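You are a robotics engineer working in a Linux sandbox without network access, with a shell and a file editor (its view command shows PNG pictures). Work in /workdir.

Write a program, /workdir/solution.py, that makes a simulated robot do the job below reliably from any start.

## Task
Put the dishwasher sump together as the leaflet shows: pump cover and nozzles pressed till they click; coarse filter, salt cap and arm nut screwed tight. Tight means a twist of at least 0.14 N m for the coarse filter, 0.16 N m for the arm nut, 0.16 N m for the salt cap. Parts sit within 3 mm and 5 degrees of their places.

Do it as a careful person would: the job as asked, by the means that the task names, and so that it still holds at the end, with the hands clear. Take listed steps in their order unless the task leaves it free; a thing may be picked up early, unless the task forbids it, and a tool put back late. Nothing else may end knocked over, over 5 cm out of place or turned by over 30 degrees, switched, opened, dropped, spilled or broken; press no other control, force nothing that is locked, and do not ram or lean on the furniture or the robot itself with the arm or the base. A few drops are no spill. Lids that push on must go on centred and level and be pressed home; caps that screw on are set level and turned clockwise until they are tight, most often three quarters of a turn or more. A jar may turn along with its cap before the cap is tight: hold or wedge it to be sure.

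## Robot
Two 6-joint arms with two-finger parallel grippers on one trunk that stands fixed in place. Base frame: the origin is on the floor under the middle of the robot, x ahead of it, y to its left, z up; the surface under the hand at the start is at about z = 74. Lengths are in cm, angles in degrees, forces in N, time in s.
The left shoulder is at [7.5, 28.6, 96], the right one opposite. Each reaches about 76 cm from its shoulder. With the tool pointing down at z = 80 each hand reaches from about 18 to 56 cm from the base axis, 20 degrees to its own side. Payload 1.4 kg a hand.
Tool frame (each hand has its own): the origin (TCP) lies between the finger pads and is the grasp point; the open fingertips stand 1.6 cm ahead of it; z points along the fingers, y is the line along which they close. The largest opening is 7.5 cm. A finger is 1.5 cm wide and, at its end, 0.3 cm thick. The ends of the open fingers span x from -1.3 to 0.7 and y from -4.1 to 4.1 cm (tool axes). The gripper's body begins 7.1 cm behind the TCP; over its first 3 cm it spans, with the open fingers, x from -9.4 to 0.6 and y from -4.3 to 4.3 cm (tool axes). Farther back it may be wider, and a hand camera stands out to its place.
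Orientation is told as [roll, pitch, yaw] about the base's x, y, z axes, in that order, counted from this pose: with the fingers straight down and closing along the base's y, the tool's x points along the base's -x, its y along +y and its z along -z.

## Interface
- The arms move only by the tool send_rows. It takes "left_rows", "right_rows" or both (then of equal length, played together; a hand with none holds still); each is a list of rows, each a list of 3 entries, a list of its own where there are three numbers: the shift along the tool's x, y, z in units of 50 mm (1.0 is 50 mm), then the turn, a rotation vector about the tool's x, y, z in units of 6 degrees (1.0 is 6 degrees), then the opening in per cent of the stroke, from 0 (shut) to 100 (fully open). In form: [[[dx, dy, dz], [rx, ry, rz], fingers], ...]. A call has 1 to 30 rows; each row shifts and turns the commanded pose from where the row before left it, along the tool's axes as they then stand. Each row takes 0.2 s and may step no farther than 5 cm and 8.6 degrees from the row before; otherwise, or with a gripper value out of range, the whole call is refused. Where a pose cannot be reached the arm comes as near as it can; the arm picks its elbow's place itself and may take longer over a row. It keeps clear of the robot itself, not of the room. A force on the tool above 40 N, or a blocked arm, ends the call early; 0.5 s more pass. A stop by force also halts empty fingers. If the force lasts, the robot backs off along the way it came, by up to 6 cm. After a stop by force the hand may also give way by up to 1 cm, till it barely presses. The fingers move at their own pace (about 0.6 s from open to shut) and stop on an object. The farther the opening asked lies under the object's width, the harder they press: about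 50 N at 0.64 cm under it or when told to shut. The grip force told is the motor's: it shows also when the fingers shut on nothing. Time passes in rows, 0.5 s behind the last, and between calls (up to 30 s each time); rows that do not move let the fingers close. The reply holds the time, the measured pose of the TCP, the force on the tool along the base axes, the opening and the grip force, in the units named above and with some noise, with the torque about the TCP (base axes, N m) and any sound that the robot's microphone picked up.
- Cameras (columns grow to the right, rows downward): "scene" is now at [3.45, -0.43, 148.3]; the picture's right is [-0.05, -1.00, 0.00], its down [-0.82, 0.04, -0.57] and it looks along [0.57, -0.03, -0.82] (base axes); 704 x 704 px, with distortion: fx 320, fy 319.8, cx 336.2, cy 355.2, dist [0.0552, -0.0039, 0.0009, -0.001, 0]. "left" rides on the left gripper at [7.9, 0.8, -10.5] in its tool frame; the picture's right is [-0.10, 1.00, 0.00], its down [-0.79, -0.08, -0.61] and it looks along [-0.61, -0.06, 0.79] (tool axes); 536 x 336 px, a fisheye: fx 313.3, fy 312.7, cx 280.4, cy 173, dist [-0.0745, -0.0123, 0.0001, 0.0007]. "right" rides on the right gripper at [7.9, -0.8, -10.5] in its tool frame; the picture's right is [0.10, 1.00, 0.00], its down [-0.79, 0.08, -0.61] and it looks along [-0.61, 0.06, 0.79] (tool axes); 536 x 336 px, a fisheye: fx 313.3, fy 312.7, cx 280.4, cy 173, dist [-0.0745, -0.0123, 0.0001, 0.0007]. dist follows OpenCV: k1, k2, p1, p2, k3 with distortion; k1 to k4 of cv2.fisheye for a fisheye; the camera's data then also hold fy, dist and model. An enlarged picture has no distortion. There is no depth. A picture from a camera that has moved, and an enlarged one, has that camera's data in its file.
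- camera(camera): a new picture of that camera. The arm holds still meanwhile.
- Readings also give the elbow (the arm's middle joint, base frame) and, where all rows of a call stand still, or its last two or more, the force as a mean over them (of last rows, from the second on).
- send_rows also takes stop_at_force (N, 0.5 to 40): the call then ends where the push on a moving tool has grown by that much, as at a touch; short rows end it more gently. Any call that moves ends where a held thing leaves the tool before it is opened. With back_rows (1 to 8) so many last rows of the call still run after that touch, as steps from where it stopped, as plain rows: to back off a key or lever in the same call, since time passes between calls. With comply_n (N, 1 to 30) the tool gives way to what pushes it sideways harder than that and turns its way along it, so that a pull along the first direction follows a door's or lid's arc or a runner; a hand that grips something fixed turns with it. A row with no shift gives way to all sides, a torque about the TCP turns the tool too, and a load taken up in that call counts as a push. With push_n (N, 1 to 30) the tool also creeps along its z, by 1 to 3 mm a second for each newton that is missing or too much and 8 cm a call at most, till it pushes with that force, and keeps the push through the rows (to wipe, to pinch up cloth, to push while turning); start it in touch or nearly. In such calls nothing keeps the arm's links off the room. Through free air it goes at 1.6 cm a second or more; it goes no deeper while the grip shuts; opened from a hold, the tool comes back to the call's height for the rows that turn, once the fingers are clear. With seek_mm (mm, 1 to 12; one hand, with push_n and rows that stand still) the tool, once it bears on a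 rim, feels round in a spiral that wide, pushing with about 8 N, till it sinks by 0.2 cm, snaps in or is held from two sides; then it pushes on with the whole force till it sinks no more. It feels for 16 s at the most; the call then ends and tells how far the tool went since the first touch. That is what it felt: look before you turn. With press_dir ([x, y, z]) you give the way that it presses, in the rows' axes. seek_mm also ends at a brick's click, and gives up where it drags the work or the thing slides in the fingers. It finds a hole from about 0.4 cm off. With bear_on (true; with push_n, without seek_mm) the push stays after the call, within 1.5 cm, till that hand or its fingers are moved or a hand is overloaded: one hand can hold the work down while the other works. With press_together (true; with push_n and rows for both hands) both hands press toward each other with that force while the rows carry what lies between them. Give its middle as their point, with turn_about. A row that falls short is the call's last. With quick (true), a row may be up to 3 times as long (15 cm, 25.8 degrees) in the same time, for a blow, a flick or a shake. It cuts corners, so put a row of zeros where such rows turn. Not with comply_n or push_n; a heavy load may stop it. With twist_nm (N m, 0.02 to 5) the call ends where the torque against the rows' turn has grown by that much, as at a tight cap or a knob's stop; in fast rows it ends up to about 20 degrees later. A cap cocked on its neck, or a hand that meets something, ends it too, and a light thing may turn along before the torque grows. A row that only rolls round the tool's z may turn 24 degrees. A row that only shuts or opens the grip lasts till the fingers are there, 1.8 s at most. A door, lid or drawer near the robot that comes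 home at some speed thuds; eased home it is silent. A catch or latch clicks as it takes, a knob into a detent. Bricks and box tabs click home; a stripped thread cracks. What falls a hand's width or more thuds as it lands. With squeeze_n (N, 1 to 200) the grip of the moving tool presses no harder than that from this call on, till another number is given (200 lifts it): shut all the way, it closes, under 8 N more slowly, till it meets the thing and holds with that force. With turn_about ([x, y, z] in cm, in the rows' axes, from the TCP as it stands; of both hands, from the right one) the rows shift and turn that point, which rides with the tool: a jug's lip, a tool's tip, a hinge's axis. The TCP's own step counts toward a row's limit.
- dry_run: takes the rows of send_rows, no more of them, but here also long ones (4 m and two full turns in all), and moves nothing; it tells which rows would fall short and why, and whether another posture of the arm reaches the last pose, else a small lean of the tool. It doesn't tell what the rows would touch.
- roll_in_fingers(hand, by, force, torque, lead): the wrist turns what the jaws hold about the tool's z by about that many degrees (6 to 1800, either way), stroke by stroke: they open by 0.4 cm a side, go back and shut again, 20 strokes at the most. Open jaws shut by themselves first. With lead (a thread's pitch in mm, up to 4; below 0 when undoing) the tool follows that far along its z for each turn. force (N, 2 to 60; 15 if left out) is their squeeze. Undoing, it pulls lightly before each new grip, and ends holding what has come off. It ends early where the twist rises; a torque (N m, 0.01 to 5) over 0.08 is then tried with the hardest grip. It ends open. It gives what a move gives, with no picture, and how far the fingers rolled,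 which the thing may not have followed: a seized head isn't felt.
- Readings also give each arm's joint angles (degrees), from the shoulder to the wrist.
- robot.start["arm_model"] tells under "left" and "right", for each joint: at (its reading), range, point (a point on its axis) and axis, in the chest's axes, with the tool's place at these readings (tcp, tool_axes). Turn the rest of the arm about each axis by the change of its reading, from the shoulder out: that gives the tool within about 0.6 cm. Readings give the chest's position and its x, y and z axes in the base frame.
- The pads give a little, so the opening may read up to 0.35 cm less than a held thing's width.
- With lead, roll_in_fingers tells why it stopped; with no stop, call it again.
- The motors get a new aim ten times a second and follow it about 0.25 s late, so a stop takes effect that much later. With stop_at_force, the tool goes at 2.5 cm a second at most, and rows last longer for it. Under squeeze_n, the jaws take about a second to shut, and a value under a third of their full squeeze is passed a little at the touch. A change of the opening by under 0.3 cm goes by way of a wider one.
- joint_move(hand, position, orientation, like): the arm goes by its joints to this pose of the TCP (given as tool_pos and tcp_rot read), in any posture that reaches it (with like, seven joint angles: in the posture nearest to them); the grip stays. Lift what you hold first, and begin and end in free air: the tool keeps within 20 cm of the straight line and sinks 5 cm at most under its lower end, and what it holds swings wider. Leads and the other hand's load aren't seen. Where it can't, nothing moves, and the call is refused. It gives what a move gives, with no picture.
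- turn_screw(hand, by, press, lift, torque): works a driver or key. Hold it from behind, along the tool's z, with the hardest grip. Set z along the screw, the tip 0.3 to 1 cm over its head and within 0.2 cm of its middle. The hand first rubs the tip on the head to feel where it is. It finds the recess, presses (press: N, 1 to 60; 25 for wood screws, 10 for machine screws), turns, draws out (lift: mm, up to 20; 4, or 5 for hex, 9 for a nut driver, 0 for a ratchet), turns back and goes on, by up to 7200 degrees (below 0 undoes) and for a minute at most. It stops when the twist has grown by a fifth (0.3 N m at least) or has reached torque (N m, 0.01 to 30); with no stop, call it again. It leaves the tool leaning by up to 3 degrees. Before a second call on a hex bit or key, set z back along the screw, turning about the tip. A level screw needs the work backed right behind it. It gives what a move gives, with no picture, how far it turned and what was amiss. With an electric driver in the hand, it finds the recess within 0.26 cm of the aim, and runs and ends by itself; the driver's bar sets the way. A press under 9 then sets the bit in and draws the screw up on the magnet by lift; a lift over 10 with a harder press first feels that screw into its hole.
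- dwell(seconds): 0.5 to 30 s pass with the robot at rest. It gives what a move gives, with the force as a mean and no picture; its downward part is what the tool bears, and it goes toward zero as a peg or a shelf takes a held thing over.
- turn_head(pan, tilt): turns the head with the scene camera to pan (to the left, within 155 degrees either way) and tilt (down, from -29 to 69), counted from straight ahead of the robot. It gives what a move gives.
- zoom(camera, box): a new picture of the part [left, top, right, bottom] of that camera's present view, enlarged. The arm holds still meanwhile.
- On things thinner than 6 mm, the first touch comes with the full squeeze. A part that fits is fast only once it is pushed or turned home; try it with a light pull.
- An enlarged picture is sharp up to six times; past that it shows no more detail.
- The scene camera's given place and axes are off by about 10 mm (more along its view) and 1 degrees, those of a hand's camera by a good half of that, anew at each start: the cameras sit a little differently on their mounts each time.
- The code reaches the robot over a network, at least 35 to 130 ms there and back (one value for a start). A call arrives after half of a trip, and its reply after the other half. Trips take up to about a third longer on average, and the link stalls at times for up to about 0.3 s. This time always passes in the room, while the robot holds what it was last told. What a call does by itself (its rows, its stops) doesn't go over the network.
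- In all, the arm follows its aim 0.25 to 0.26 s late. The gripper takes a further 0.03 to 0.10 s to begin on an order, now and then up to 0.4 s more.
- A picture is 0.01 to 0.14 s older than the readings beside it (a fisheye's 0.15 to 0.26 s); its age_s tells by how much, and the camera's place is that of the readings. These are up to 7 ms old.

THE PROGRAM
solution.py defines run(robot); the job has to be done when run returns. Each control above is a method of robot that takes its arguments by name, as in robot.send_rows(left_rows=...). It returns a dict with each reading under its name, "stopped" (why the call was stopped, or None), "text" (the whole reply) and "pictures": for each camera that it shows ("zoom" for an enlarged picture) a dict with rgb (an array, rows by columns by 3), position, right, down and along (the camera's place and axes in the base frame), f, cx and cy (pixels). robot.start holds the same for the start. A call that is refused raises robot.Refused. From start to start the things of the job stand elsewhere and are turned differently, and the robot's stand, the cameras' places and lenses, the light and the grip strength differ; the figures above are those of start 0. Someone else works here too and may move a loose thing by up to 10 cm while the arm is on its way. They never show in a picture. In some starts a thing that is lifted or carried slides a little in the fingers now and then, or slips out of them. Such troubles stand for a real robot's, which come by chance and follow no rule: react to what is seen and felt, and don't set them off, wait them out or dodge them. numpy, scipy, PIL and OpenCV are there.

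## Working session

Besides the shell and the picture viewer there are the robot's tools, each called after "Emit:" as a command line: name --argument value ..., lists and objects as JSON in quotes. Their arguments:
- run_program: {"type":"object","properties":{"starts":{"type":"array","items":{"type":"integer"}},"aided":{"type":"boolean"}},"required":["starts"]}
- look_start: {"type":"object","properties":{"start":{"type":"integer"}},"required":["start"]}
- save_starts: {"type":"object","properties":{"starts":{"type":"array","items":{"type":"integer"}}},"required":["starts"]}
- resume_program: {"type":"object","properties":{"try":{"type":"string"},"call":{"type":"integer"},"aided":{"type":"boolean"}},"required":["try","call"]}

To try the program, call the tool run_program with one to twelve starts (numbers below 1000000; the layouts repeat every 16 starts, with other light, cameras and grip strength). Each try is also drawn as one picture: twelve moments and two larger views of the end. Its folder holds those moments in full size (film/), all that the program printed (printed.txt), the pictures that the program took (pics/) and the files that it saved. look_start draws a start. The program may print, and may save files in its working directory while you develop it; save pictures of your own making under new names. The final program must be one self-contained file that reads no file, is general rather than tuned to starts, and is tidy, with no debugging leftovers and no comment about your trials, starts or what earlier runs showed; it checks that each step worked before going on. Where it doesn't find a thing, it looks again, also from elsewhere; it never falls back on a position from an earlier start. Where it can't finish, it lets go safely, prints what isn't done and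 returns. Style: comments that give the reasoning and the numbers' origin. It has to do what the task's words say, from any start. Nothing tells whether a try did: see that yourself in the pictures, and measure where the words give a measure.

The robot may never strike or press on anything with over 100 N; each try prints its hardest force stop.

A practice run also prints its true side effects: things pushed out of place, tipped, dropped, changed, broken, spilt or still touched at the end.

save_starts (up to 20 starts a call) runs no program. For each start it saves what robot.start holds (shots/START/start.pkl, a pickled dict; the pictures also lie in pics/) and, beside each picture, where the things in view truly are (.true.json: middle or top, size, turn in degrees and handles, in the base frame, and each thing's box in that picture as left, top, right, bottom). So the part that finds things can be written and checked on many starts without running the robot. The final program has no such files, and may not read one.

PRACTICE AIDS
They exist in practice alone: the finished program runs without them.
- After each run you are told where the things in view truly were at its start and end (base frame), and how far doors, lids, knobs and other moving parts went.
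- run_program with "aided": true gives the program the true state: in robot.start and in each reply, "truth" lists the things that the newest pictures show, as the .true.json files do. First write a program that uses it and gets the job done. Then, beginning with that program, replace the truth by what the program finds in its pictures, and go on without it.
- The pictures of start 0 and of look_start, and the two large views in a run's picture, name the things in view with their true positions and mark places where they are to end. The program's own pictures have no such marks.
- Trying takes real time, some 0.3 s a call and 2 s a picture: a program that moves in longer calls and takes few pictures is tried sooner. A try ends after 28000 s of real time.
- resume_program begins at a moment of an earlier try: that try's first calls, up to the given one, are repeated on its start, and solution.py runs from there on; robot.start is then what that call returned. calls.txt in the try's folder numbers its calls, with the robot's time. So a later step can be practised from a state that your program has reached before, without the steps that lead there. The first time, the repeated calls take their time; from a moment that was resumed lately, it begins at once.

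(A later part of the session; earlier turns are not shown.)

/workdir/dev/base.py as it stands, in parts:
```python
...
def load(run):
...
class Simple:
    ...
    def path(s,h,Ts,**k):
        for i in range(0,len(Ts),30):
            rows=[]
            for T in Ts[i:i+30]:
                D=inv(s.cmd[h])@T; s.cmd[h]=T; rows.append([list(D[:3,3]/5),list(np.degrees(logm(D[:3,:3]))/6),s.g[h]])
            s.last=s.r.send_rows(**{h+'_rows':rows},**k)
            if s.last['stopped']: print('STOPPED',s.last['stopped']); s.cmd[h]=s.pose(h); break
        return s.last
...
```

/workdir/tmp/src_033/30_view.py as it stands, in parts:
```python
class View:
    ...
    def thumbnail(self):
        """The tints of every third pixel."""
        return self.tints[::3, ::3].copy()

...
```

Emit:
run_program --starts '[6015,6016,6017,6018,6020,6021,6022,6023]'

```text
start 6015: the program ran to its end; ended at 1827 s after 987 calls; force stops 0; side effects: none; picture: runs/042_start6015/film.png
truly, at the start (base frame, cm): pump impeller middle [47.4, -31.0, 76.3], turned -80.0 degrees; valve ball middle [50.0, -46.0, 76.0], turned 10.0 degrees; flat sieve middle [37.2, 24.2, 76.0], turned -86.0 degrees; fine filter middle [64.8, 5.7, 77.0], turned -81.0 degrees; thrust ring middle [48.3, -36.3, 75.7], turned -80.0 degrees; nozzle arm middle [57.6, -34.9, 75.0], turned -91.0 degrees; pump cover middle [70.1, 26.9, 75.5], turned -124.0 degrees; coarse filter middle [59.1, 23.6, 77.6], turned -130.0 degrees; arm nut middle [49.2, -41.5, 76.0], turned -80.0 degrees; yellow nozzle middle [42.6, -41.7, 75.6], turned -80.0 degrees; green nozzle middle [40.9, -31.9, 75.6], turned -80.0 degrees; green nozzle middle [43.5, -46.6, 75.6], turned -80.0 degrees; yellow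 nozzle middle [41.8, -36.8, 75.6], turned -80.0 degrees; salt cap middle [73.6, -43.2, 74.9], turned -105.0 degrees; sieve rest middle [37.1, 25.4, 74.7], turned -86.0 degrees; peg board middle [46.1, -38.6, 74.9], turned -80.0 degrees
truly, at the end (base frame, cm): pump impeller middle [51.2, 1.8, 76.2], turned -40.0 degrees; valve ball middle [45.4, 2.5, 76.5], turned 46.0 degrees; flat sieve middle [49.0, -4.0, 79.8], turned -90.0 degrees; fine filter middle [48.6, -4.5, 78.4], turned -102.0 degrees; thrust ring middle [50.8, -10.8, 83.4], turned -48.0 degrees; nozzle arm middle [50.8, -10.8, 84.8], turned -90.0 degrees; coarse filter middle [48.5, -4.5, 79.7], turned 79.0 degrees; arm nut middle [50.8, -10.8, 86.7], turned -11.0 degrees; yellow nozzle middle [50.7, -2.3, 85.4], turned -33.0 degrees; green nozzle middle [50.8, -15.6, 85.4], turned -63.0 degrees; green nozzle middle [50.8, -6.0, 85.4], turned -31.0 degrees; yellow nozzle middle [50.9, -19.3, 85.4], turned -61.0 degrees; salt cap middle [45.0, -17.8, 80.2], turned 153.0 degrees; marker ball middle [42.0, 55.0, 76.5], turned -90.0 degrees; brass thumb nut middle [44.5, 49.5, 75.7], turned -90.0 degrees; marker ball middle [42.0, 60.0, 76.5], turned -90.0 degrees
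The sump is put together.

start 6016: the program ran to its end; ended at 1776 s after 961 calls; force stops 0; side effects: none; picture: runs/042_start6016/film.png
truly, at the start (base frame, cm): pump impeller middle [50.5, -33.1, 76.3], turned -122.0 degrees; valve ball middle [42.4, -45.9, 76.0], turned -32.0 degrees; flat sieve middle [38.6, 21.3, 76.0], turned -75.0 degrees; fine filter middle [61.1, 14.2, 77.0], turned -69.0 degrees; thrust ring middle [47.6, -37.7, 75.7], turned -122.0 degrees; nozzle arm middle [61.9, -36.5, 75.0], turned -97.0 degrees; pump cover middle [54.2, 32.6, 75.5], turned -100.0 degrees; coarse filter middle [69.3, 22.9, 77.6], turned -91.0 degrees; arm nut middle [44.9, -42.1, 76.0], turned -122.0 degrees; yellow nozzle middle [39.8, -37.8, 75.6], turned -122.0 degrees; green nozzle middle [45.2, -29.4, 75.6], turned -122.0 degrees; green nozzle middle [37.2, -42.0, 75.6], turned -122.0 degrees; yellow nozzle middle [42.5, -33.6, 75.6], turned -122.0 degrees; salt cap middle [69.5, -41.3, 74.9], turned -96.0 degrees; peg board middle [44.6, -37.8, 74.9], turned -122.0 degrees; sieve rest middle [38.3, 22.5, 74.7], turned -75.0 degrees
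truly, at the end (base frame, cm): pump impeller middle [51.2, 1.8, 76.2], turned -82.0 degrees; valve ball middle [45.4, 2.5, 76.5], turned -12.0 degrees; flat sieve middle [49.0, -4.0, 79.8], turned -90.0 degrees; fine filter middle [48.5, -4.6, 78.4], turned -90.0 degrees; thrust ring middle [50.8, -10.8, 83.4], turned -84.0 degrees; nozzle arm middle [50.8, -10.8, 84.8], turned -90.0 degrees; pump cover middle [51.2, 1.8, 77.3], turned -89.0 degrees; coarse filter middle [48.5, -4.5, 79.7], turned 79.0 degrees; arm nut middle [50.8, -10.8, 86.7], turned -43.0 degrees; yellow nozzle middle [50.8, -19.3, 85.4], turned -103.0 degrees; green nozzle middle [50.8, -6.0, 85.4], turned -94.0 degrees; green nozzle middle [50.8, -15.6, 85.4], turned -85.0 degrees; yellow nozzle middle [50.8, -2.3, 85.4], turned -85.0 degrees; salt cap middle [45.0, -17.8, 80.2], turned 144.0 degrees; marker ball middle [42.0, 55.0, 76.5], turned -90.0 degrees; brass thumb nut middle [44.5, 49.5, 75.7], turned -90.0 degrees
The sump is put together.

start 6017: the program ran to its end; ended at 1647 s after 923 calls; force stops 0; side effects: none; picture: runs/042_start6017/film.png
truly, at the start (base frame, cm): pump impeller middle [38.2, -27.7, 76.3], turned -54.0 degrees; valve ball middle [47.1, -40.0, 76.0], turned 36.0 degrees; flat sieve middle [39.1, 18.4, 76.0], turned -80.0 degrees; fine filter middle [56.9, 11.4, 77.0], turned -103.0 degrees; thrust ring middle [41.3, -32.1, 75.7], turned -54.0 degrees; nozzle arm middle [60.3, -36.1, 75.0], turned -68.0 degrees; pump cover middle [60.2, 35.3, 75.5], turned -88.0 degrees; coarse filter middle [56.9, 19.6, 77.6], turned -60.0 degrees; arm nut middle [44.4, -36.3, 76.0], turned -54.0 degrees; yellow nozzle middle [38.6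, -39.4, 75.6], turned -54.0 degrees; green nozzle middle [32.7, -31.3, 75.6], turned -54.0 degrees; green nozzle middle [41.5, -43.4, 75.6], turned -54.0 degrees; yellow nozzle middle [35.7, -35.3, 75.6], turned -54.0 degrees; salt cap middle [69.7, -50.4, 74.9], turned -90.0 degrees; peg board middle [40.4, -35.0, 74.9], turned -54.0 degrees; brass thumb nut middle [44.5, 49.5, 75.7], turned -90.0 degrees
truly, at the end (base frame, cm): pump impeller middle [51.2, 1.8, 76.2], turned -26.0 degrees; valve ball middle [45.4, 2.5, 76.5], turned 66.0 degrees; flat sieve middle [49.0, -4.1, 79.8], turned -89.0 degrees; fine filter middle [48.5, -4.5, 78.4], turned -114.0 degrees; thrust ring middle [50.8, -10.8, 83.4], turned -22.0 degrees; nozzle arm middle [50.8, -10.8, 84.8], turned -90.0 degrees; pump cover middle [51.2, 1.8, 77.3], turned -88.0 degrees; coarse filter middle [48.5, -4.5, 79.7], turned 81.0 degrees; arm nut middle [50.8, -10.8, 86.7], turned 5.0 degrees; yellow nozzle middle [50.9, -2.3, 85.4], turned 4.0 degrees; green nozzle middle [50.8, -15.6, 85.4], turned -46.0 degrees; green nozzle middle [50.8, -6.0, 85.4], turned -17.0 degrees; yellow nozzle middle [50.8, -19.3, 85.4], turned -37.0 degrees; salt cap middle [45.0, -17.8, 80.2], turned 169.0 degrees; marker ball middle [42.0, 55.0, 76.5], turned -90.0 degrees; brass thumb nut middle [44.5, 49.5, 75.7], turned -90.0 degrees
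The sump is put together.

start 6018: the program ran to its end; ended at 1668 s after 931 calls; force stops 0; side effects: none; picture: runs/042_start6018/film.png
truly, at the start (base frame, cm): pump impeller middle [43.2, -28.7, 76.3], turned -79.0 degrees; valve ball middle [46.2, -43.6, 76.0], turned 11.0 degrees; flat sieve middle [38.2, 21.5, 76.0], turned -74.0 degrees; fine filter middle [59.8, 13.2, 77.0], turned -102.0 degrees; thrust ring middle [44.2, -34.0, 75.7], turned -79.0 degrees; nozzle arm middle [62.8, -28.2, 75.0], turned -83.0 degrees; pump cover middle [65.8, 32.4, 75.5], turned -64.0 degrees; coarse filter middle [54.9, 24.0, 77.6], turned -107.0 degrees; arm nut middle [45.3, -39.1, 76.0], turned -79.0 degrees; yellow nozzle middle [38.7, -39.5, 75.6], turned -79.0 degrees; green nozzle middle [36.7, -29.7, 75.6], turned -79.0 degrees; green nozzle middle [39.7, -44.4, 75.6], turned -79.0 degrees; yellow nozzle middle [37.7, -34.6, 75.6], turned -79.0 degrees; salt cap middle [63.0, -54.1, 74.9], turned -65.0 degrees; sieve rest middle [37.9, 22.7, 74.7], turned -74.0 degrees; peg board middle [42.1, -36.2, 74.9], turned -79.0 degrees
truly, at the end (base frame, cm): pump impeller middle [51.2, 1.8, 76.2], turned -48.0 degrees; valve ball middle [45.4, 2.5, 76.5], turned 44.0 degrees; flat sieve middle [49.0, -4.1, 79.8], turned -90.0 degrees; fine filter middle [48.5, -4.5, 78.4], turned -131.0 degrees; thrust ring middle [50.8, -10.8, 83.4], turned -52.0 degrees; nozzle arm middle [50.8, -10.8, 84.8], turned -91.0 degrees; pump cover middle [51.2, 1.8, 77.3], turned -89.0 degrees; coarse filter middle [48.5, -4.5, 79.7], turned 80.0 degrees; arm nut middle [50.8, -10.8, 86.7], turned -19.0 degrees; yellow nozzle middle [50.9,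 -2.3, 85.4], turned -28.0 degrees; green nozzle middle [50.8, -15.7, 85.5], turned -64.0 degrees; green nozzle middle [50.9, -6.0, 85.4], turned -32.0 degrees; yellow nozzle middle [50.7, -19.3, 85.4], turned -60.0 degrees; salt cap middle [45.0, -17.8, 80.2], turned -176.0 degrees; marker ball middle [42.0, 55.0, 76.5], turned -90.0 degrees; brass thumb nut middle [44.5, 49.5, 75.7], turned -90.0 degrees
Setback: the nozzle arm is not where it was.
The sump is put together.

start 6020: the program ran to its end; ended at 1675 s after 899 calls; force stops 0; side effects: none; picture: runs/042_start6020/film.png
truly, at the start (base frame, cm): pump impeller middle [42.5, -31.7, 76.3], turned -90.0 degrees; valve ball middle [42.4, -46.9, 76.0], turned 0.0 degrees; flat sieve middle [37.3, 24.5, 76.0], turned -101.0 degrees; fine filter middle [61.3, 12.1, 77.0], turned -90.0 degrees; thrust ring middle [42.5, -37.1, 75.7], turned -90.0 degrees; nozzle arm middle [60.9, -32.0, 75.0], turned -118.0 degrees; pump cover middle [58.4, 25.0, 75.5], turned -103.0 degrees; coarse filter middle [50.7, 13.7, 77.6], turned -110.0 degrees; arm nut middle [42.4, -42.3, 76.0], turned -90.0 degrees; yellow nozzle middle [35.9, -41.3, 75.6], turned -90.0 degrees; green nozzle middle [36.0, -31.3, 75.6], turned -90.0 degrees; green nozzle middle [35.9, -46.3, 75.6], turned -90.0 degrees; yellow nozzle middle [36.0, -36.3, 75.6], turned -90.0 degrees; salt cap middle [67.2, -49.1, 74.9], turned -68.0 degrees; sieve rest middle [37.6, 25.7, 74.7], turned -101.0 degrees; brass thumb nut middle [44.5, 49.5, 75.7], turned -90.0 degrees
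truly, at the end (base frame, cm): pump impeller middle [51.2, 1.8, 76.2], turned -51.0 degrees; valve ball middle [45.4, 2.5, 76.5], turned 42.0 degrees; flat sieve middle [48.8, -4.0, 79.8], turned -89.0 degrees; fine filter middle [48.4, -4.5, 78.4], turned -105.0 degrees; thrust ring middle [50.8, -10.8, 83.4], turned -57.0 degrees; nozzle arm middle [50.8, -10.8, 84.8], turned -88.0 degrees; pump cover middle [51.2, 1.8, 77.3], turned -92.0 degrees; coarse filter middle [48.5, -4.5, 79.7], turned 80.0 degrees; arm nut middle [50.8, -10.8, 86.7], turned -21.0 degrees; yellow nozzle middle [51.1, -19.3, 85.4], turned -61.0 degrees; green nozzle middle [50.6, -6.0, 85.4], turned -64.0 degrees; green nozzle middle [51.0, -15.6, 85.4], turned -40.0 degrees; yellow nozzle middle [50.5, -2.3, 85.4], turned -60.0 degrees; salt cap middle [45.0, -17.8, 80.2], turned -179.0 degrees; marker ball middle [42.0, 55.0, 76.5], turned -90.0 degrees; brass thumb nut middle [44.5, 49.5, 75.7], turned -90.0 degrees
The sump is put together.

start 6021: the program ran to its end; ended at 1744 s after 952 calls; force stops 0; side effects: none; picture: runs/042_start6021/film.png
truly, at the start (base frame, cm): pump impeller middle [42.2, -33.9, 76.3], turned -57.0 degrees; valve ball middle [50.5, -46.6, 76.0], turned 33.0 degrees; flat sieve middle [39.5, 25.2, 76.0], turned -58.0 degrees; fine filter middle [56.8, 11.6, 77.0], turned -102.0 degrees; thrust ring middle [45.2, -38.4, 75.7], turned -57.0 degrees; nozzle arm middle [59.9, -36.6, 75.0], turned -92.0 degrees; pump cover middle [74.9, 29.5, 75.5], turned -105.0 degrees; coarse filter middle [70.5, 15.8, 77.6], turned -114.0 degrees; arm nut middle [48.0, -42.8, 76.0], turned -57.0 degrees; yellow nozzle middle [42.0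, -45.5, 75.6], turned -57.0 degrees; green nozzle middle [36.6, -37.1, 75.6], turned -57.0 degrees; green nozzle middle [44.8, -49.7, 75.6], turned -57.0 degrees; yellow nozzle middle [39.3, -41.3, 75.6], turned -57.0 degrees; salt cap middle [67.5, -49.0, 74.9], turned -124.0 degrees; sieve rest middle [38.8, 26.2, 74.7], turned -58.0 degrees; peg board middle [44.0, -41.3, 74.9], turned -57.0 degrees
truly, at the end (base frame, cm): pump impeller middle [51.2, 1.8, 76.2], turned -18.0 degrees; valve ball middle [45.4, 2.5, 76.5], turned 70.0 degrees; flat sieve middle [49.0, -4.0, 79.8], turned -89.0 degrees; fine filter middle [48.5, -4.5, 78.4], turned -112.0 degrees; thrust ring middle [50.8, -10.8, 83.4], turned -15.0 degrees; nozzle arm middle [50.8, -10.8, 84.8], turned -89.0 degrees; coarse filter middle [48.5, -4.5, 79.7], turned 79.0 degrees; arm nut middle [50.8, -10.8, 86.7], turned 15.0 degrees; yellow nozzle middle [50.7, -2.3, 85.4], turned -8.0 degrees; green nozzle middle [50.9, -15.6, 85.4], turned -29.0 degrees; green nozzle middle [50.7, -6.0, 85.4], turned -8.0 degrees; yellow nozzle middle [50.9, -19.3, 85.4], turned -37.0 degrees; salt cap middle [45.0, -17.8, 80.2], turned 115.0 degrees; marker ball middle [42.0, 55.0, 76.5], turned -90.0 degrees; brass thumb nut middle [44.5, 49.5, 75.7], turned -90.0 degrees; marker ball middle [42.0, 60.0, 76.5], turned -90.0 degrees
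The sump is put together.

start 6022: the program ran to its end; ended at 1729 s after 930 calls; force stops 0; side effects: none; picture: runs/042_start6022/film.png
truly, at the start (base frame, cm): pump impeller middle [40.8, -30.0, 76.3], turned -92.0 degrees; valve ball middle [40.2, -45.2, 76.0], turned -2.0 degrees; flat sieve middle [34.9, 10.5, 76.0], turned -107.0 degrees; fine filter middle [61.8, 12.8, 77.0], turned -58.0 degrees; thrust ring middle [40.6, -35.4, 75.7], turned -92.0 degrees; nozzle arm middle [56.3, -35.6, 75.0], turned -123.0 degrees; pump cover middle [59.2, 21.7, 75.5], turned -86.0 degrees; coarse filter middle [51.2, 19.1, 77.6], turned -51.0 degrees; arm nut middle [40.4, -40.6, 76.0], turned -92.0 degrees; yellow nozzle middle [33.9, -39.4, 75.6], turned -92.0 degrees; green nozzle middle [34.3, -29.4, 75.6], turned -92.0 degrees; green nozzle middle [33.7, -44.4, 75.6], turned -92.0 degrees; yellow nozzle middle [34.1, -34.4, 75.6], turned -92.0 degrees; salt cap middle [63.5, -54.0, 74.9], turned -82.0 degrees; sieve rest middle [35.2, 11.7, 74.7], turned -107.0 degrees; peg board middle [38.0, -37.1, 74.9], turned -92.0 degrees
truly, at the end (base frame, cm): pump impeller middle [51.2, 1.8, 76.2], turned -53.0 degrees; valve ball middle [45.4, 2.5, 76.5], turned 9.0 degrees; flat sieve middle [49.0, -4.1, 79.8], turned -89.0 degrees; fine filter middle [48.6, -4.5, 78.4], turned -78.0 degrees; thrust ring middle [50.8, -10.8, 83.4], turned -52.0 degrees; nozzle arm middle [50.8, -10.8, 84.8], turned -90.0 degrees; pump cover middle [51.2, 1.8, 77.3], turned -88.0 degrees; coarse filter middle [48.5, -4.5, 79.7], turned 170.0 degrees; arm nut middle [50.8, -10.8, 86.7], turned -13.0 degrees; yellow nozzle middle [50.9,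 -2.3, 85.4], turned -85.0 degrees; green nozzle middle [50.8, -15.6, 85.4], turned -75.0 degrees; green nozzle middle [50.8, -6.0, 85.4], turned -35.0 degrees; yellow nozzle middle [50.8, -19.3, 85.4], turned -73.0 degrees; salt cap middle [45.0, -17.8, 80.2], turned 168.0 degrees; marker ball middle [42.0, 55.0, 76.5], turned -90.0 degrees; brass thumb nut middle [44.5, 49.5, 75.7], turned -90.0 degrees
The sump is put together.

start 6023: the program ran to its end; ended at 1684 s after 922 calls; force stops 0; side effects: none; picture: runs/042_start6023/film.png
truly, at the start (base frame, cm): pump impeller middle [44.4, -32.5, 76.3], turned -101.0 degrees; valve ball middle [41.5, -47.5, 76.0], turned -11.0 degrees; flat sieve middle [41.9, 24.2, 76.0], turned -98.0 degrees; fine filter middle [64.7, 9.9, 77.0], turned -61.0 degrees; thrust ring middle [43.4, -37.8, 75.7], turned -101.0 degrees; nozzle arm middle [62.3, -32.5, 75.0], turned -98.0 degrees; pump cover middle [59.8, 31.8, 75.5], turned -108.0 degrees; coarse filter middle [56.4, 23.1, 77.6], turned -126.0 degrees; arm nut middle [42.4, -42.9, 76.0], turned -101.0 degrees; yellow nozzle middle [36.2, -40.8, 75.6], turned -101.0 degrees; green nozzle middle [38.1, -31.0, 75.6], turned -101.0 degrees; green nozzle middle [35.2, -45.7, 75.6], turned -101.0 degrees; yellow nozzle middle [37.1, -35.9, 75.6], turned -101.0 degrees; salt cap middle [65.0, -50.3, 74.9], turned -100.0 degrees; sieve rest middle [42.0, 25.5, 74.7], turned -98.0 degrees; brass thumb nut middle [44.5, 49.5, 75.7], turned -90.0 degrees
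truly, at the end (base frame, cm): pump impeller middle [51.2, 1.8, 76.2], turned -72.0 degrees; valve ball middle [45.4, 2.5, 76.5], turned 37.0 degrees; flat sieve middle [49.0, -4.0, 79.8], turned -90.0 degrees; fine filter middle [48.5, -4.6, 78.4], turned -81.0 degrees; thrust ring middle [50.8, -10.8, 83.4], turned -72.0 degrees; nozzle arm middle [50.8, -10.8, 84.8], turned -90.0 degrees; pump cover middle [51.2, 1.8, 77.3], turned -89.0 degrees; coarse filter middle [48.5, -4.5, 79.7], turned 33.0 degrees; arm nut middle [50.8, -10.8, 86.7], turned -30.0 degrees; yellow nozzle middle [50.8, -2.3, 85.4], turned -53.0 degrees; green nozzle middle [50.8, -6.0, 85.4], turned -84.0 degrees; green nozzle middle [50.8, -15.6, 85.4], turned -54.0 degrees; yellow nozzle middle [50.8, -19.3, 85.4], turned -83.0 degrees; salt cap middle [45.0, -17.8, 80.2], turned 150.0 degrees; marker ball middle [42.0, 55.0, 76.5], turned -90.0 degrees; brass thumb nut middle [44.5, 49.5, 75.7], turned -90.0 degrees
The sump is put together.
```

View /workdir/runs/042_start6020/film.png

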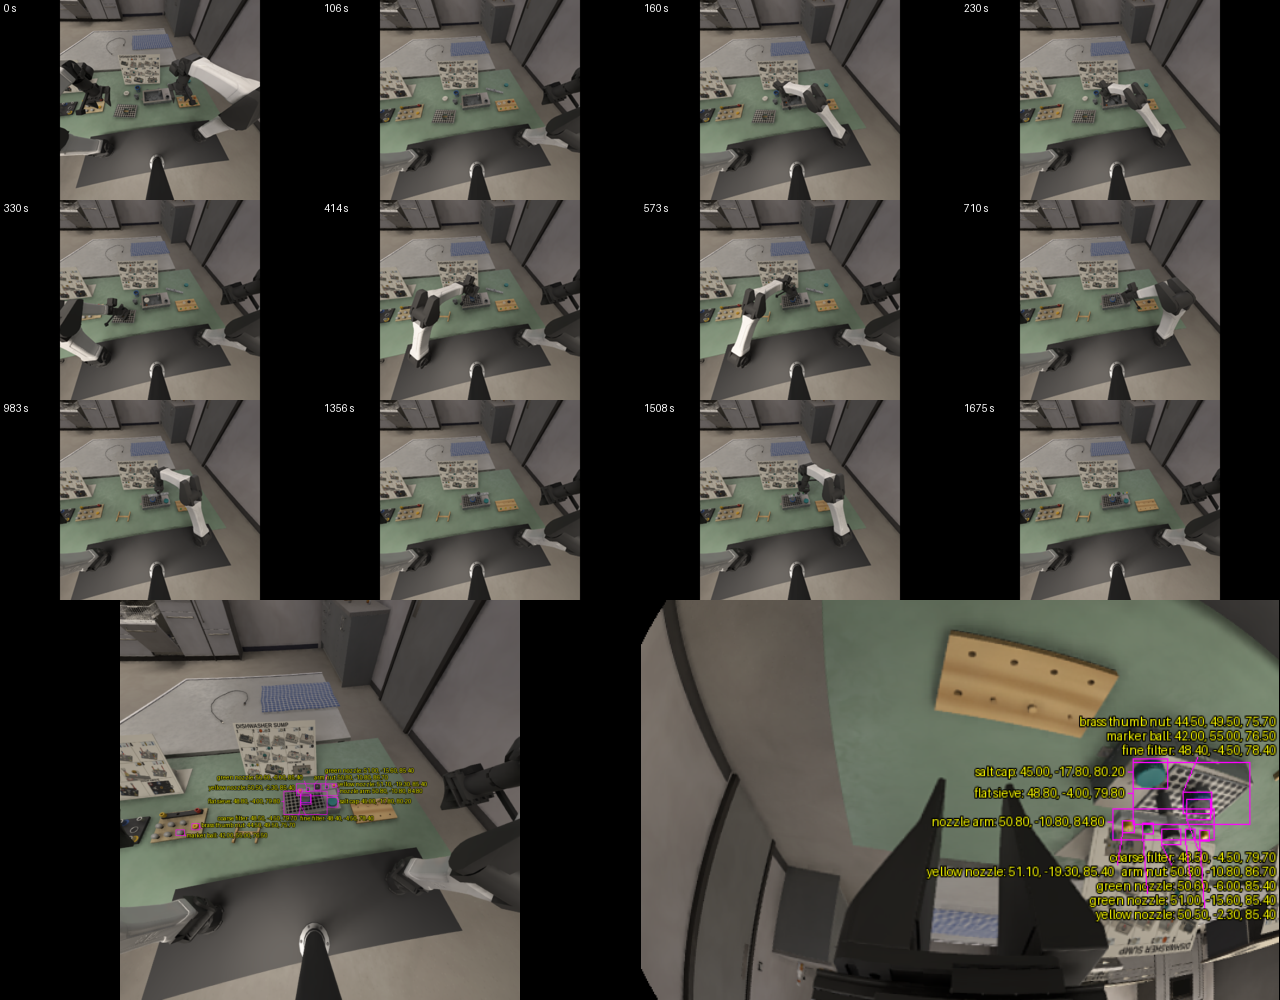

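```bash
cd /workdir && ls runs/042_start6020 runs/042_start6020/film && head -c 1500 runs/042_start6020/calls.txt && echo && for d in runs/041_* runs/042_*; do echo "== $d"; cat $d/printed.txt; done; grep -n -i "left the tool" runs/041_start5043/calls.txt | head
```

```text
runs/042_start6020:
calls.txt
film
film.png
pics
printed.txt
solution.py

runs/042_start6020/film:
00_0s.png
01_106s.png
02_160s.png
03_230s.png
04_330s.png
05_414s.png
06_573s.png
07_710s.png
08_983s.png
09_1356s.png
10_1508s.png
11_1675s.png
1 5.2 s send_rows
2 5.3 s zoom
3 12.6 s send_rows
4 12.7 s zoom
5 14.4 s send_rows
6 14.6 s zoom
7 14.7 s zoom
8 41.5 s zoom
9 43.1 s send_rows
10 43.2 s zoom
11 43.3 s zoom
12 73.5 s zoom
13 75.0 s turn_head
14 75.1 s camera
15 75.3 s zoom
16 75.4 s zoom
17 105.5 s zoom
18 106.3 s zoom
19 106.5 s zoom
20 106.6 s zoom
21 108.4 s zoom
22 108.5 s zoom
23 131.2 s send_rows
24 132.6 s send_rows
25 132.7 s zoom
26 136.1 s send_rows
27 136.3 s zoom
28 143.3 s send_rows
29 143.5 s zoom
30 145.9 s send_rows
31 146.0 s zoom
32 148.2 s send_rows
33 149.4 s send_rows
34 150.2 s send_rows
35 151.7 s send_rows
36 153.1 s send_rows
37 153.2 s zoom
38 160.5 s send_rows
39 161.5 s send_rows
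40 161.6 s zoom
41 162.3 s zoom
42 164.8 s send_rows
43 166.5 s send_rows
44 166.6 s zoom
45 167.2 s zoom
46 169.4 s send_rows
47 170.8 s send_rows
48 172.4 s send_rows
49 173.9 s send_rows
50 175.3 s send_rows
51 176.5 s send_rows
52 177.7 s send_rows
53 178.8 s send_rows
54 179.8 s send_rows
55 181.6 s send_rows
56 181.7 s zoom
57 181.9 s zoom
58 190.2 s send_rows
59 192.6 s send_rows
60 192.8 s zoom
61 192.9 s zoom
62 199.8 s send_rows
63 199.9 s zoom
64 202.3 s send_rows
65 202.4 s zoom
66 204.6 s send_rows
67 205.8 s send_rows
68 206.7 s send_rows
69 208.5 s send_rows
70 209.9 s send_rows
71 210.1 s zoom
72 217.3 s send_rows
73 217.5 s zoom
74 218.3 s zoom
75 220.7 s send_rows
76 222.1 s send_rows
77 222.2 s zoom
78 223.1 s zoom
79 225.2 s send_rows
80 226.6 s send_rows
81 228.3 s send_rows
82 229.7 
== runs/041_start5043
Setback: the right arm fell short: stopped in row 1 (right hand): the held thing left the tool; the commanded pose is now the measured one.
Setback: the nozzle arm is not where it was.
The sump is put together.
== runs/041_start6008
The sump is put together.
== runs/041_start6009
The sump is put together.
== runs/041_start6010
The sump is put together.
== runs/041_start6011
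Setback: the pump cover is not where it was.
The sump is put together.
== runs/041_start6012
The sump is put together.
== runs/041_start6013
The sump is put together.
== runs/041_start6014
The sump is put together.
== runs/042_start6015
The sump is put together.
== runs/042_start6016
The sump is put together.
== runs/042_start6017
The sump is put together.
== runs/042_start6018
Setback: the nozzle arm is not where it was.
The sump is put together.
== runs/042_start6020
The sump is put together.
== runs/042_start6021
The sump is put together.
== runs/042_start6022
The sump is put together.
== runs/042_start6023
The sump is put together.
```

```bash
cd /workdir && ls start0/pics shots | head -40; f=$(ls shots/*/pics/*scene*.true.json 2>/dev/null | head -1); echo $f; python - <<EOF
import json,glob
fs=glob.glob('shots/*/pics/*scene*true.json')+glob.glob('shots/*/*scene*true.json')
d=json.load(open(fs[0]))
print(fs[0])
for t in (d if isinstance(d,list) else d.get('things',d)):
    s=json.dumps(t)
    if 'nozzle' in s: print(s[:500])
EOF
ls runs/041_start5043/pics | wc -l; ls runs/041_start5043/pics | head -5; ls runs/041_start5043/pics | tail -3; grep -v -E "send_rows$|zoom$|camera$" runs/041_start5043/calls.txt | head -40
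```

```text
shots:
0
1
10
100000
10008
1004
11
12
1205
123457
13
14
15
1506
1807
2
200001
20009
2003
234568
3
300
300002
3001
30010
3002
3003
3004
3005
3006
3007
3008
3009
345679
4
400003
40011
456780
5
shots/0/pics/000_scene.true.json
shots/3/pics/000_scene.true.json
{"name": "nozzle arm", "centre": [64.8, -34.7, 75.0], "size": [20.4, 3.2, 2.0], "yaw": -86.0, "tilt": 0, "foot_top_z": [74.0, 76.0], "box": [383, 340, 441, 357]}
{"name": "yellow nozzle", "centre": [32.8, -40.7, 75.6], "size": [1.5, 1.5, 2.0], "yaw": -84.0, "tilt": 0, "foot_top_z": [74.6, 76.6], "box": [466, 427, 474, 434]}
{"name": "green nozzle", "centre": [31.8, -30.7, 75.6], "size": [1.5, 1.5, 2.0], "yaw": -84.0, "tilt": 0, "foot_top_z": [74.6, 76.6], "box": [432, 435, 440, 442]}
{"name": "green nozzle", "centre": [33.3, -45.7, 75.6], "size": [1.5, 1.5, 2.0], "yaw": -84.0, "tilt": 0, "foot_top_z": [74.6, 76.6], "box": [482, 423, 490, 431]}
{"name": "yellow nozzle", "centre": [32.3, -35.7, 75.6], "size": [1.5, 1.5, 2.0], "yaw": -84.0, "tilt": 0, "foot_top_z": [74.6, 76.6], "box": [449, 431, 456, 438]}
816
000_left.json
000_left.png
000_right.json
000_right.png
000_scene.json
997_zoom.png
998_zoom.json
998_zoom.png
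429 739.7 s joint_move
540 932.4 s joint_move
617 1028.1 s joint_move
948 1630.7 s joint_move
```

View /workdir/runs/041_start5043/film.png

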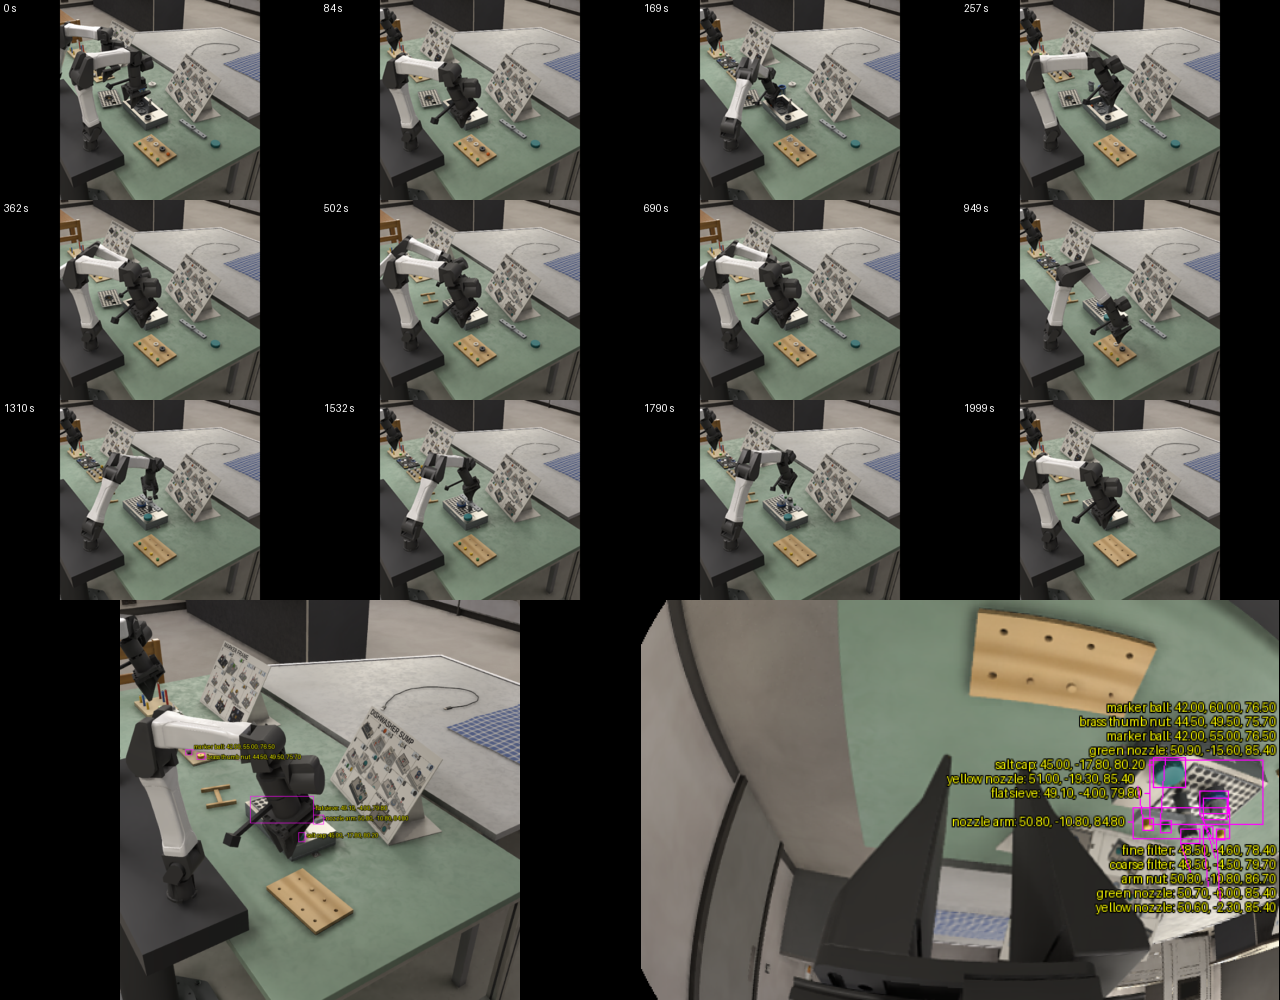

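```bash
cd /workdir && python - <<'EOF'
import glob,os,re
from PIL import Image, ImageDraw
fs=sorted(glob.glob('runs/041_start5043/pics/*.png'), key=lambda f:int(os.path.basename(f).split('_')[0]))
sel=[f for f in fs if 560<=int(os.path.basename(f).split('_')[0])<=740]
print(len(sel))
sel=sel[:64]
W=200;H=150
sheet=Image.new('RGB',(8*W,((len(sel)+7)//8)*H))
for i,f in enumerate(sel):
    im=Image.open(f).convert('RGB'); im.thumbnail((W,H))
    ImageDraw.Draw(im).text((2,2),os.path.basename(f)[:-4],fill=(255,255,0))
    sheet.paste(im,((i%8)*W,(i//8)*H))
sheet.save('tmp/sheet_5043.png')
EOF
grep -n -i -E "def .*(arm|align|straight|square)" solution.py
```

```text
86
388:def lever(arm):
535:def nozzle_arm_shape():
1063:def feasible(arm, poses, margin=7 * DEG):
1071:def strain(arm, poses, opening, obstacles):
1085:def blindness(arm, poses, top, obstacles):
1115:def planned(arms, thing, pose, obstacles, seat=None, screwed=False, grips=None):
1148:def stroke_for(arm, thing, obstacles):
1161:def within_reach(arm, pose, spare=0.0):
1173:def way_to(arm, goal, obstacles):
1291:def viewpoints(arm, centre, size, obstacles):
1306:def clampings(arm, thing, poses, obstacles):
1347:def righting(arm, thing, spot, obstacles):
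1398:    def sight(self, arm, thing, views, looseness, least=0.55):
1415:    def sight_sump(self, arm, *more_views):
1423:    def sight_loose(self, arm, thing, margin):
1435:    def sight_placed(self, arm, thing, looseness, *more_views):
1445:    def sight_bar(self, arm, *more_views):
1464:    def sight_load(self, arm):
1497:    def travel(self, arm, goal):
1505:    def to_post(self, arm, post):
1508:    def park(self, *arms):
1514:    def other(self, arm):
1517:    def take_turn(self, arm):
1529:    def close_on(self, arm, thing, goal, width):
1577:    def lift(self, arm, height):
1587:    def sink(self, arm, seat, height, turn=0.3):
1594:    def bear(self, arm, seat, push, rub=0.0):
1601:    def let_go(self, arm):
1606:    def free_place(self, arm, thing, held_at, width, drawback=lambda pose: 0):
1626:    def open_spots(self, arm, thing):
1639:    def put_down(self, arm, place):
1767:    def watch_from(self, arm, post):
1776:        def from_hand(arm, index):
1970:    def align(self, arm, step):
1982:    def enter(self, arm, seat, gate, outward):
2000:    def passes(self, arm, seat, gate, step):
2018:    def land(self, arm, seat):
2028:    def clicks(self, arm, seat):
2037:    def swing(self, arm, axis, angle, pace=5 * DEG, **options):
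2044:    def catches(self, arm, seat, step):
2057:    def lower(self, arm, seat, step):
2081:    def regrip(self, arm, thing, pitch, start, look):
2100:    def screw(self, arm, step):
2119:    def misfit(self, arm, step):
2131:    def check(self, arm, step):
2146:    def straighten(self):
2209:    def set_aside(self, arm):
```

View /workdir/tmp/sheet_5043.png

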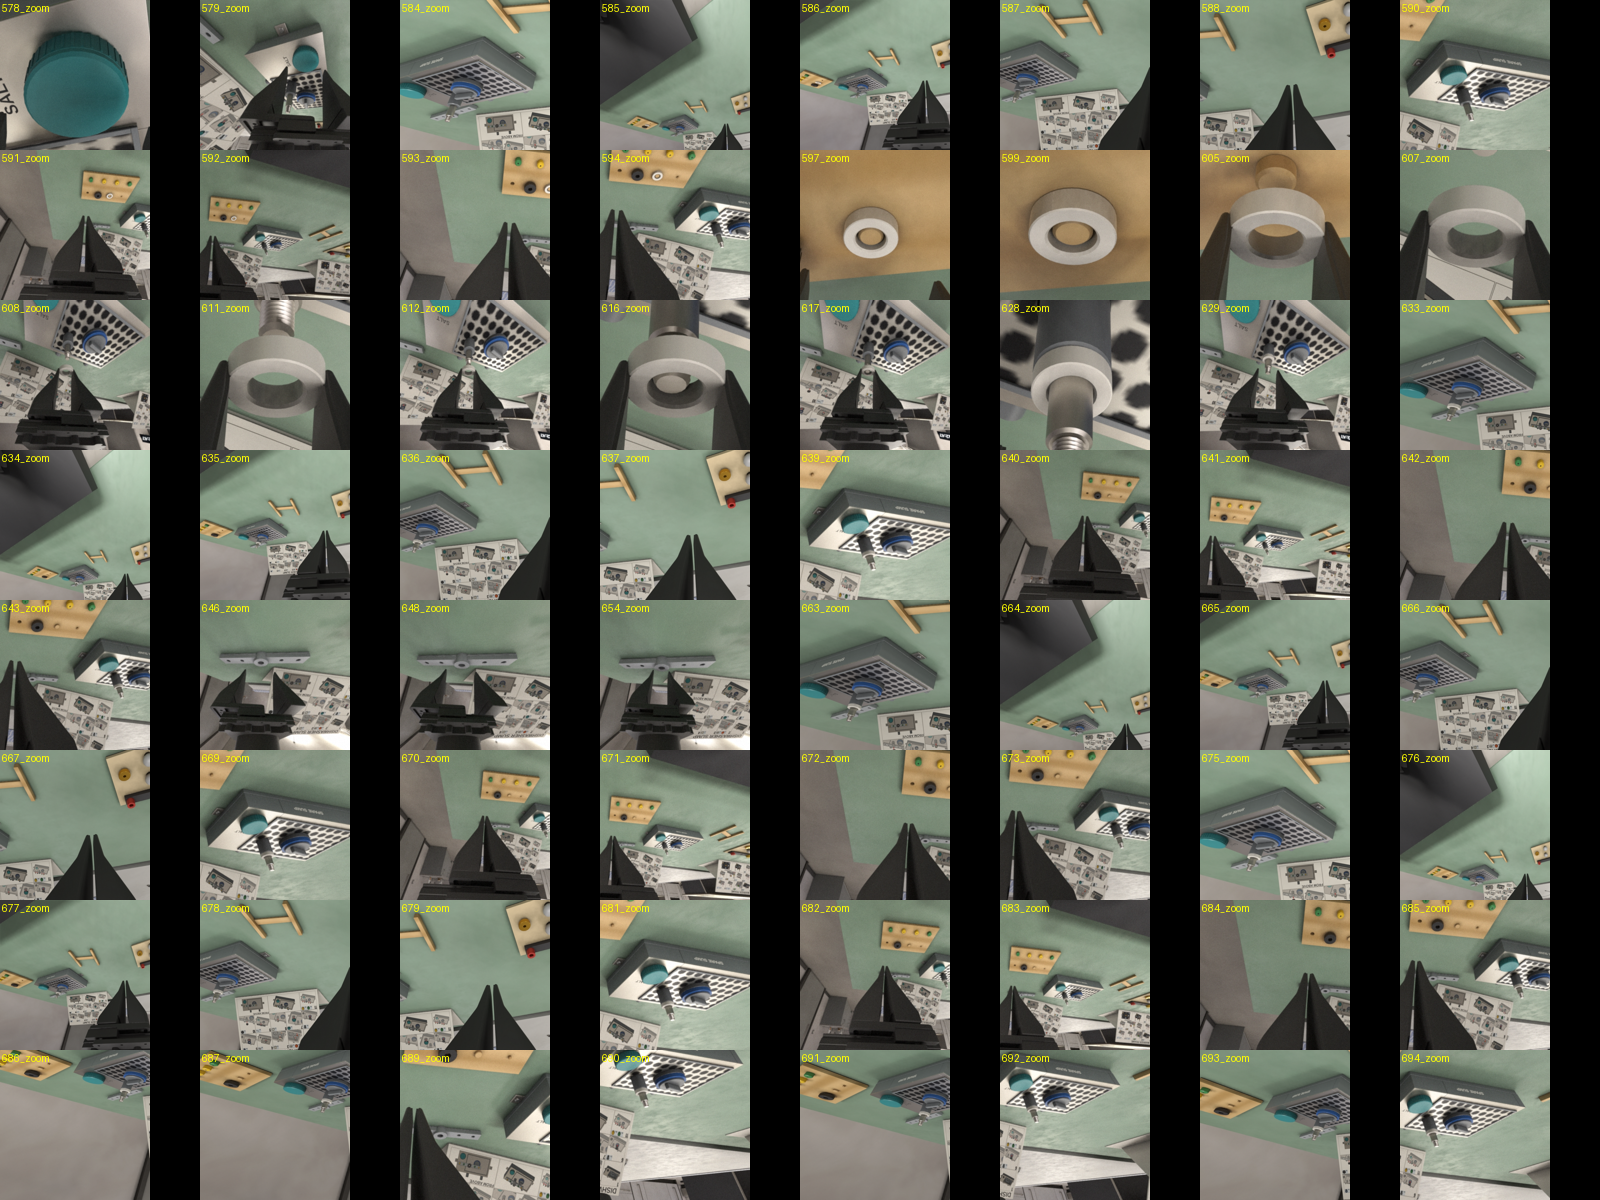

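View /workdir/start0/pics/000_scene.png

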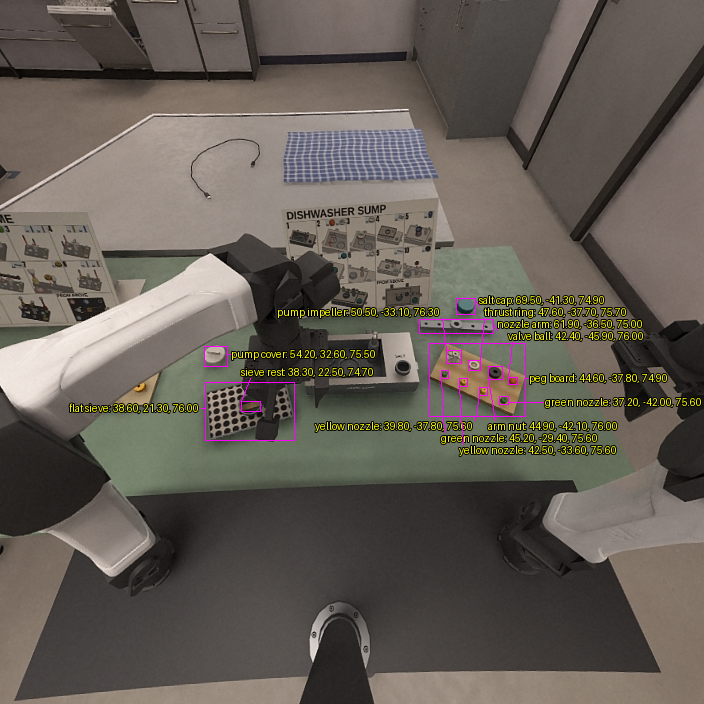

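```bash
cd /workdir && sed -n 2119,2269p solution.py; sed -n 1445,1463p solution.py
```

```text
    def misfit(self, arm, step):
        """By how much the part is off its seat, as a share of the 3 mm and 5 degrees allowed."""
        thing = self.things[step.part]
        seat = self.seat_of(step, thing.pose)
        shift = thing.centre - apply(seat, thing.shape.middle)
        # Its distance is told by its size in the picture alone, which is unsure by about 0.02 cm.
        sight = thing.centre - (arm.pose @ arm.mount)[:3, 3]
        unsure = norm(sight) * 0.02 / thing.shape.size
        shift -= unit(sight) * np.clip(shift @ unit(sight), -unsure, unsure)
        turn = 0 if thing.shape.spheres else norm(offset(thing.pose, seat)[3:])
        return max(norm(shift[:2]) / 0.3, abs(shift[2]) / 0.3, turn / (5 * DEG))

    def check(self, arm, step):
        """Looks, if need be from two places, whether the part sits as it should."""
        thing, seen = self.things[step.part], False
        for again in (False, True):
            if again:
                self.travel(arm, nudged(arm.pose, np.r_[turned(arm.yaw) @ (-1, 0, 2), 0, 0, 0]))
            if step.mate == self.bar.name:
                self.sight_bar(arm)
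            if self.sight_placed(arm, thing, doubt(0.2, 0.3, 1.5, 3)):
                seen = True
                if self.misfit(arm, step) < 1:
                    return
        thing.stray = not (seen and thing.fast)
        raise Mishap(f"the {thing.name} does not sit right" if seen else f"the {thing.name} is not seen on its seat")

    def straighten(self):
        """Turns the nozzle arm along the sump, as the leaflet shows it."""
        bar, arm = self.bar, self.arms["right"]
        step = next(step for step in STEPS if step.part == bar.name)
        grips = [Grip(2.55, 0.4, RIB_SIDES, side * (INNER_HOLE + OUTER_HOLE) / 2) for side in (-1, 1)]
        for _ in range(7):
            self.take_turn(arm)
            yaw = arm.bearing(bar.centre)
            self.travel(arm, frame(leaning(yaw, 22 * DEG), bar.centre + turned(yaw) @ (-4, 0, 9)))
            self.sight_bar(arm)
            seat = self.seat_of(step, bar.pose)
            angle = wrapped(yaw_of(seat) - yaw_of(bar.pose))
            if abs(angle) < 2.5 * DEG:
                return
            plan = planned(self.arms.values(), bar, bar.pose, self.models(bar), grips=grips)
            self.take_hold(plan, bar)
            for _ in range(2):
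                plan.arm.make_up(plan.arm.pose[:3, 3], height=0)
                angle = wrapped(yaw_of(seat) - yaw_of(plan.arm.held))
                self.swing(plan.arm, seat[:3, 3], np.clip(angle, -0.2, 0.2), DEG)
            self.let_go(plan.arm)
            bar.tried = ()
        raise Mishap("the nozzle arm does not lie along the sump")

    def bring(self, step):
        """Gets the part into a hand that can seat it. Gives that arm and the seat, turned to suit it."""
        thing = self.things[step.part]
        for _ in range(6):
            plan, taken, place = self.next_move(thing, shifted(self.seat_of(step), UP * step.thread), step.thread > 0)
            self.pick(plan, taken)
            if place is None:
                return plan.arm, self.seat_of(step, plan.seat)
            self.put_down(plan.arm, place)
            taken.tried = ()
            if taken.stray:
                self.locate(taken)
        raise Mishap(f"the {thing.name} cannot be taken so that it can be seated")

    def fit(self, step):
        thing = self.things[step.part]
        if step.mate == self.bar.name:
            self.straighten()
        self.locate(thing)
        thing.fast &= norm((thing.pose - self.seat_of(step))[:3, 3]) < 1.2
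        if thing.fast:
            plan = planned(self.arms.values(), thing, thing.pose, self.models(thing))
            arm = plan.arm
            self.take_hold(plan, thing)
            thing.stray = False
            if step.clicks:
                self.bear(arm, self.pressed_seat(step, thing.pose), 9)
        else:
            arm, seat = self.bring(step)
            self.lower(arm, seat, step)
        if step.thread:
            self.screw(arm, step)
        elif not step.clicks:
            self.land(arm, self.seat_of(step, arm.held))
        self.let_go(arm)
        thing.pose = self.seat_of(step, thing.pose)
        self.check(arm, step)
        self.loose.remove(thing)

    def set_aside(self, arm):
        """Puts down on the mat what the hand still carries, upright if it sits in the fingers so."""
        thing = arm.load
        arm.lag = np.zeros(6)
        self.lift(arm, 3)
        try:
            self.sight_load(arm)
            place = self.free_place(arm, thing, inv(arm.hold), arm.width)[1]
        except Mishap:
            thing.stray, place = True, None
        if arm.width < 0.2:
            thing.pose = arm.load = None
            return
        if place is None:
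            spot = next(self.open_spots(arm, thing))
            place = thing.shape.lying(frame(leaning(arm.bearing(spot), 15 * DEG)) @ arm.hold, spot)
        self.put_down(arm, place)

    def clear_hands(self):
        """Leaves both hands empty and parked."""
        for arm in self.arms.values():
            if arm.load and not arm.load.fast and arm.load in self.loose:
                self.set_aside(arm)
            if arm.opening == 0:
                arm.release()
            self.park(arm)

    def begin(self):
        for arm in self.arms.values():
            arm.opening = OPEN
            self.to_post(arm, POSTS[arm.side][0])
            arm.find_mount()
        self.find_sump()
        if "head pan, tilt" in self.robot.start:
            self.aim_head()
        self.find_leaflet()

    def persist(self, task):
        """Whether the task worked, at once or with cleared hands and a fresh look."""
        for attempt in range(ATTEMPTS):
            try:
                if attempt:
                    self.clear_hands()
                task()
                return True
            except (Mishap, self.robot.Refused, ValueError) as trouble:    # the last: a fit with nothing to go on
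                print(f"Setback: {trouble}.")
        return False

    def run(self):
        tasks = [("finding the sump", self.begin)]
        tasks += [(step.part, functools.partial(self.fit, step)) for step in STEPS]
        tasks.append(("laying the nozzle arm along the sump", self.straighten))
        while tasks and self.persist(tasks[0][1]):
            del tasks[0]
        self.persist(self.clear_hands)
        print("Not done: " + ", ".join(name for name, _ in tasks) if tasks else "The sump is put together.")


def run(robot):
    Job(robot).run()
    def sight_bar(self, arm, *more_views):
        """Updates how the nozzle arm, which turns freely on its spindle, has swung with its nozzles."""
        spread = 4
        for _ in range(9):
            before = yaw_of(self.bar.pose)
            if not self.sight_placed(arm, self.bar, doubt(0.1, 0.1, 0.7, spread), *more_views):
                # Look for it more widely, and then farther round.
                self.bar.pose, spread = self.bar.pose @ upright(0, 0, 0, 36 * DEG * (spread > 4)), 15
            elif abs(wrapped(yaw_of(self.bar.pose) - before)) < 2 * DEG:
                break
            else:
                self.robot.dwell(seconds=2)    # it may be swinging still
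            more_views = ()
        else:
            raise Mishap("the nozzle arm is not seen at rest on its spindle")
        for step in STEPS:
            if step.mate == self.bar.name and self.things[step.part].fast:
                self.things[step.part].pose = self.bar.pose @ upright(*step.place)
```

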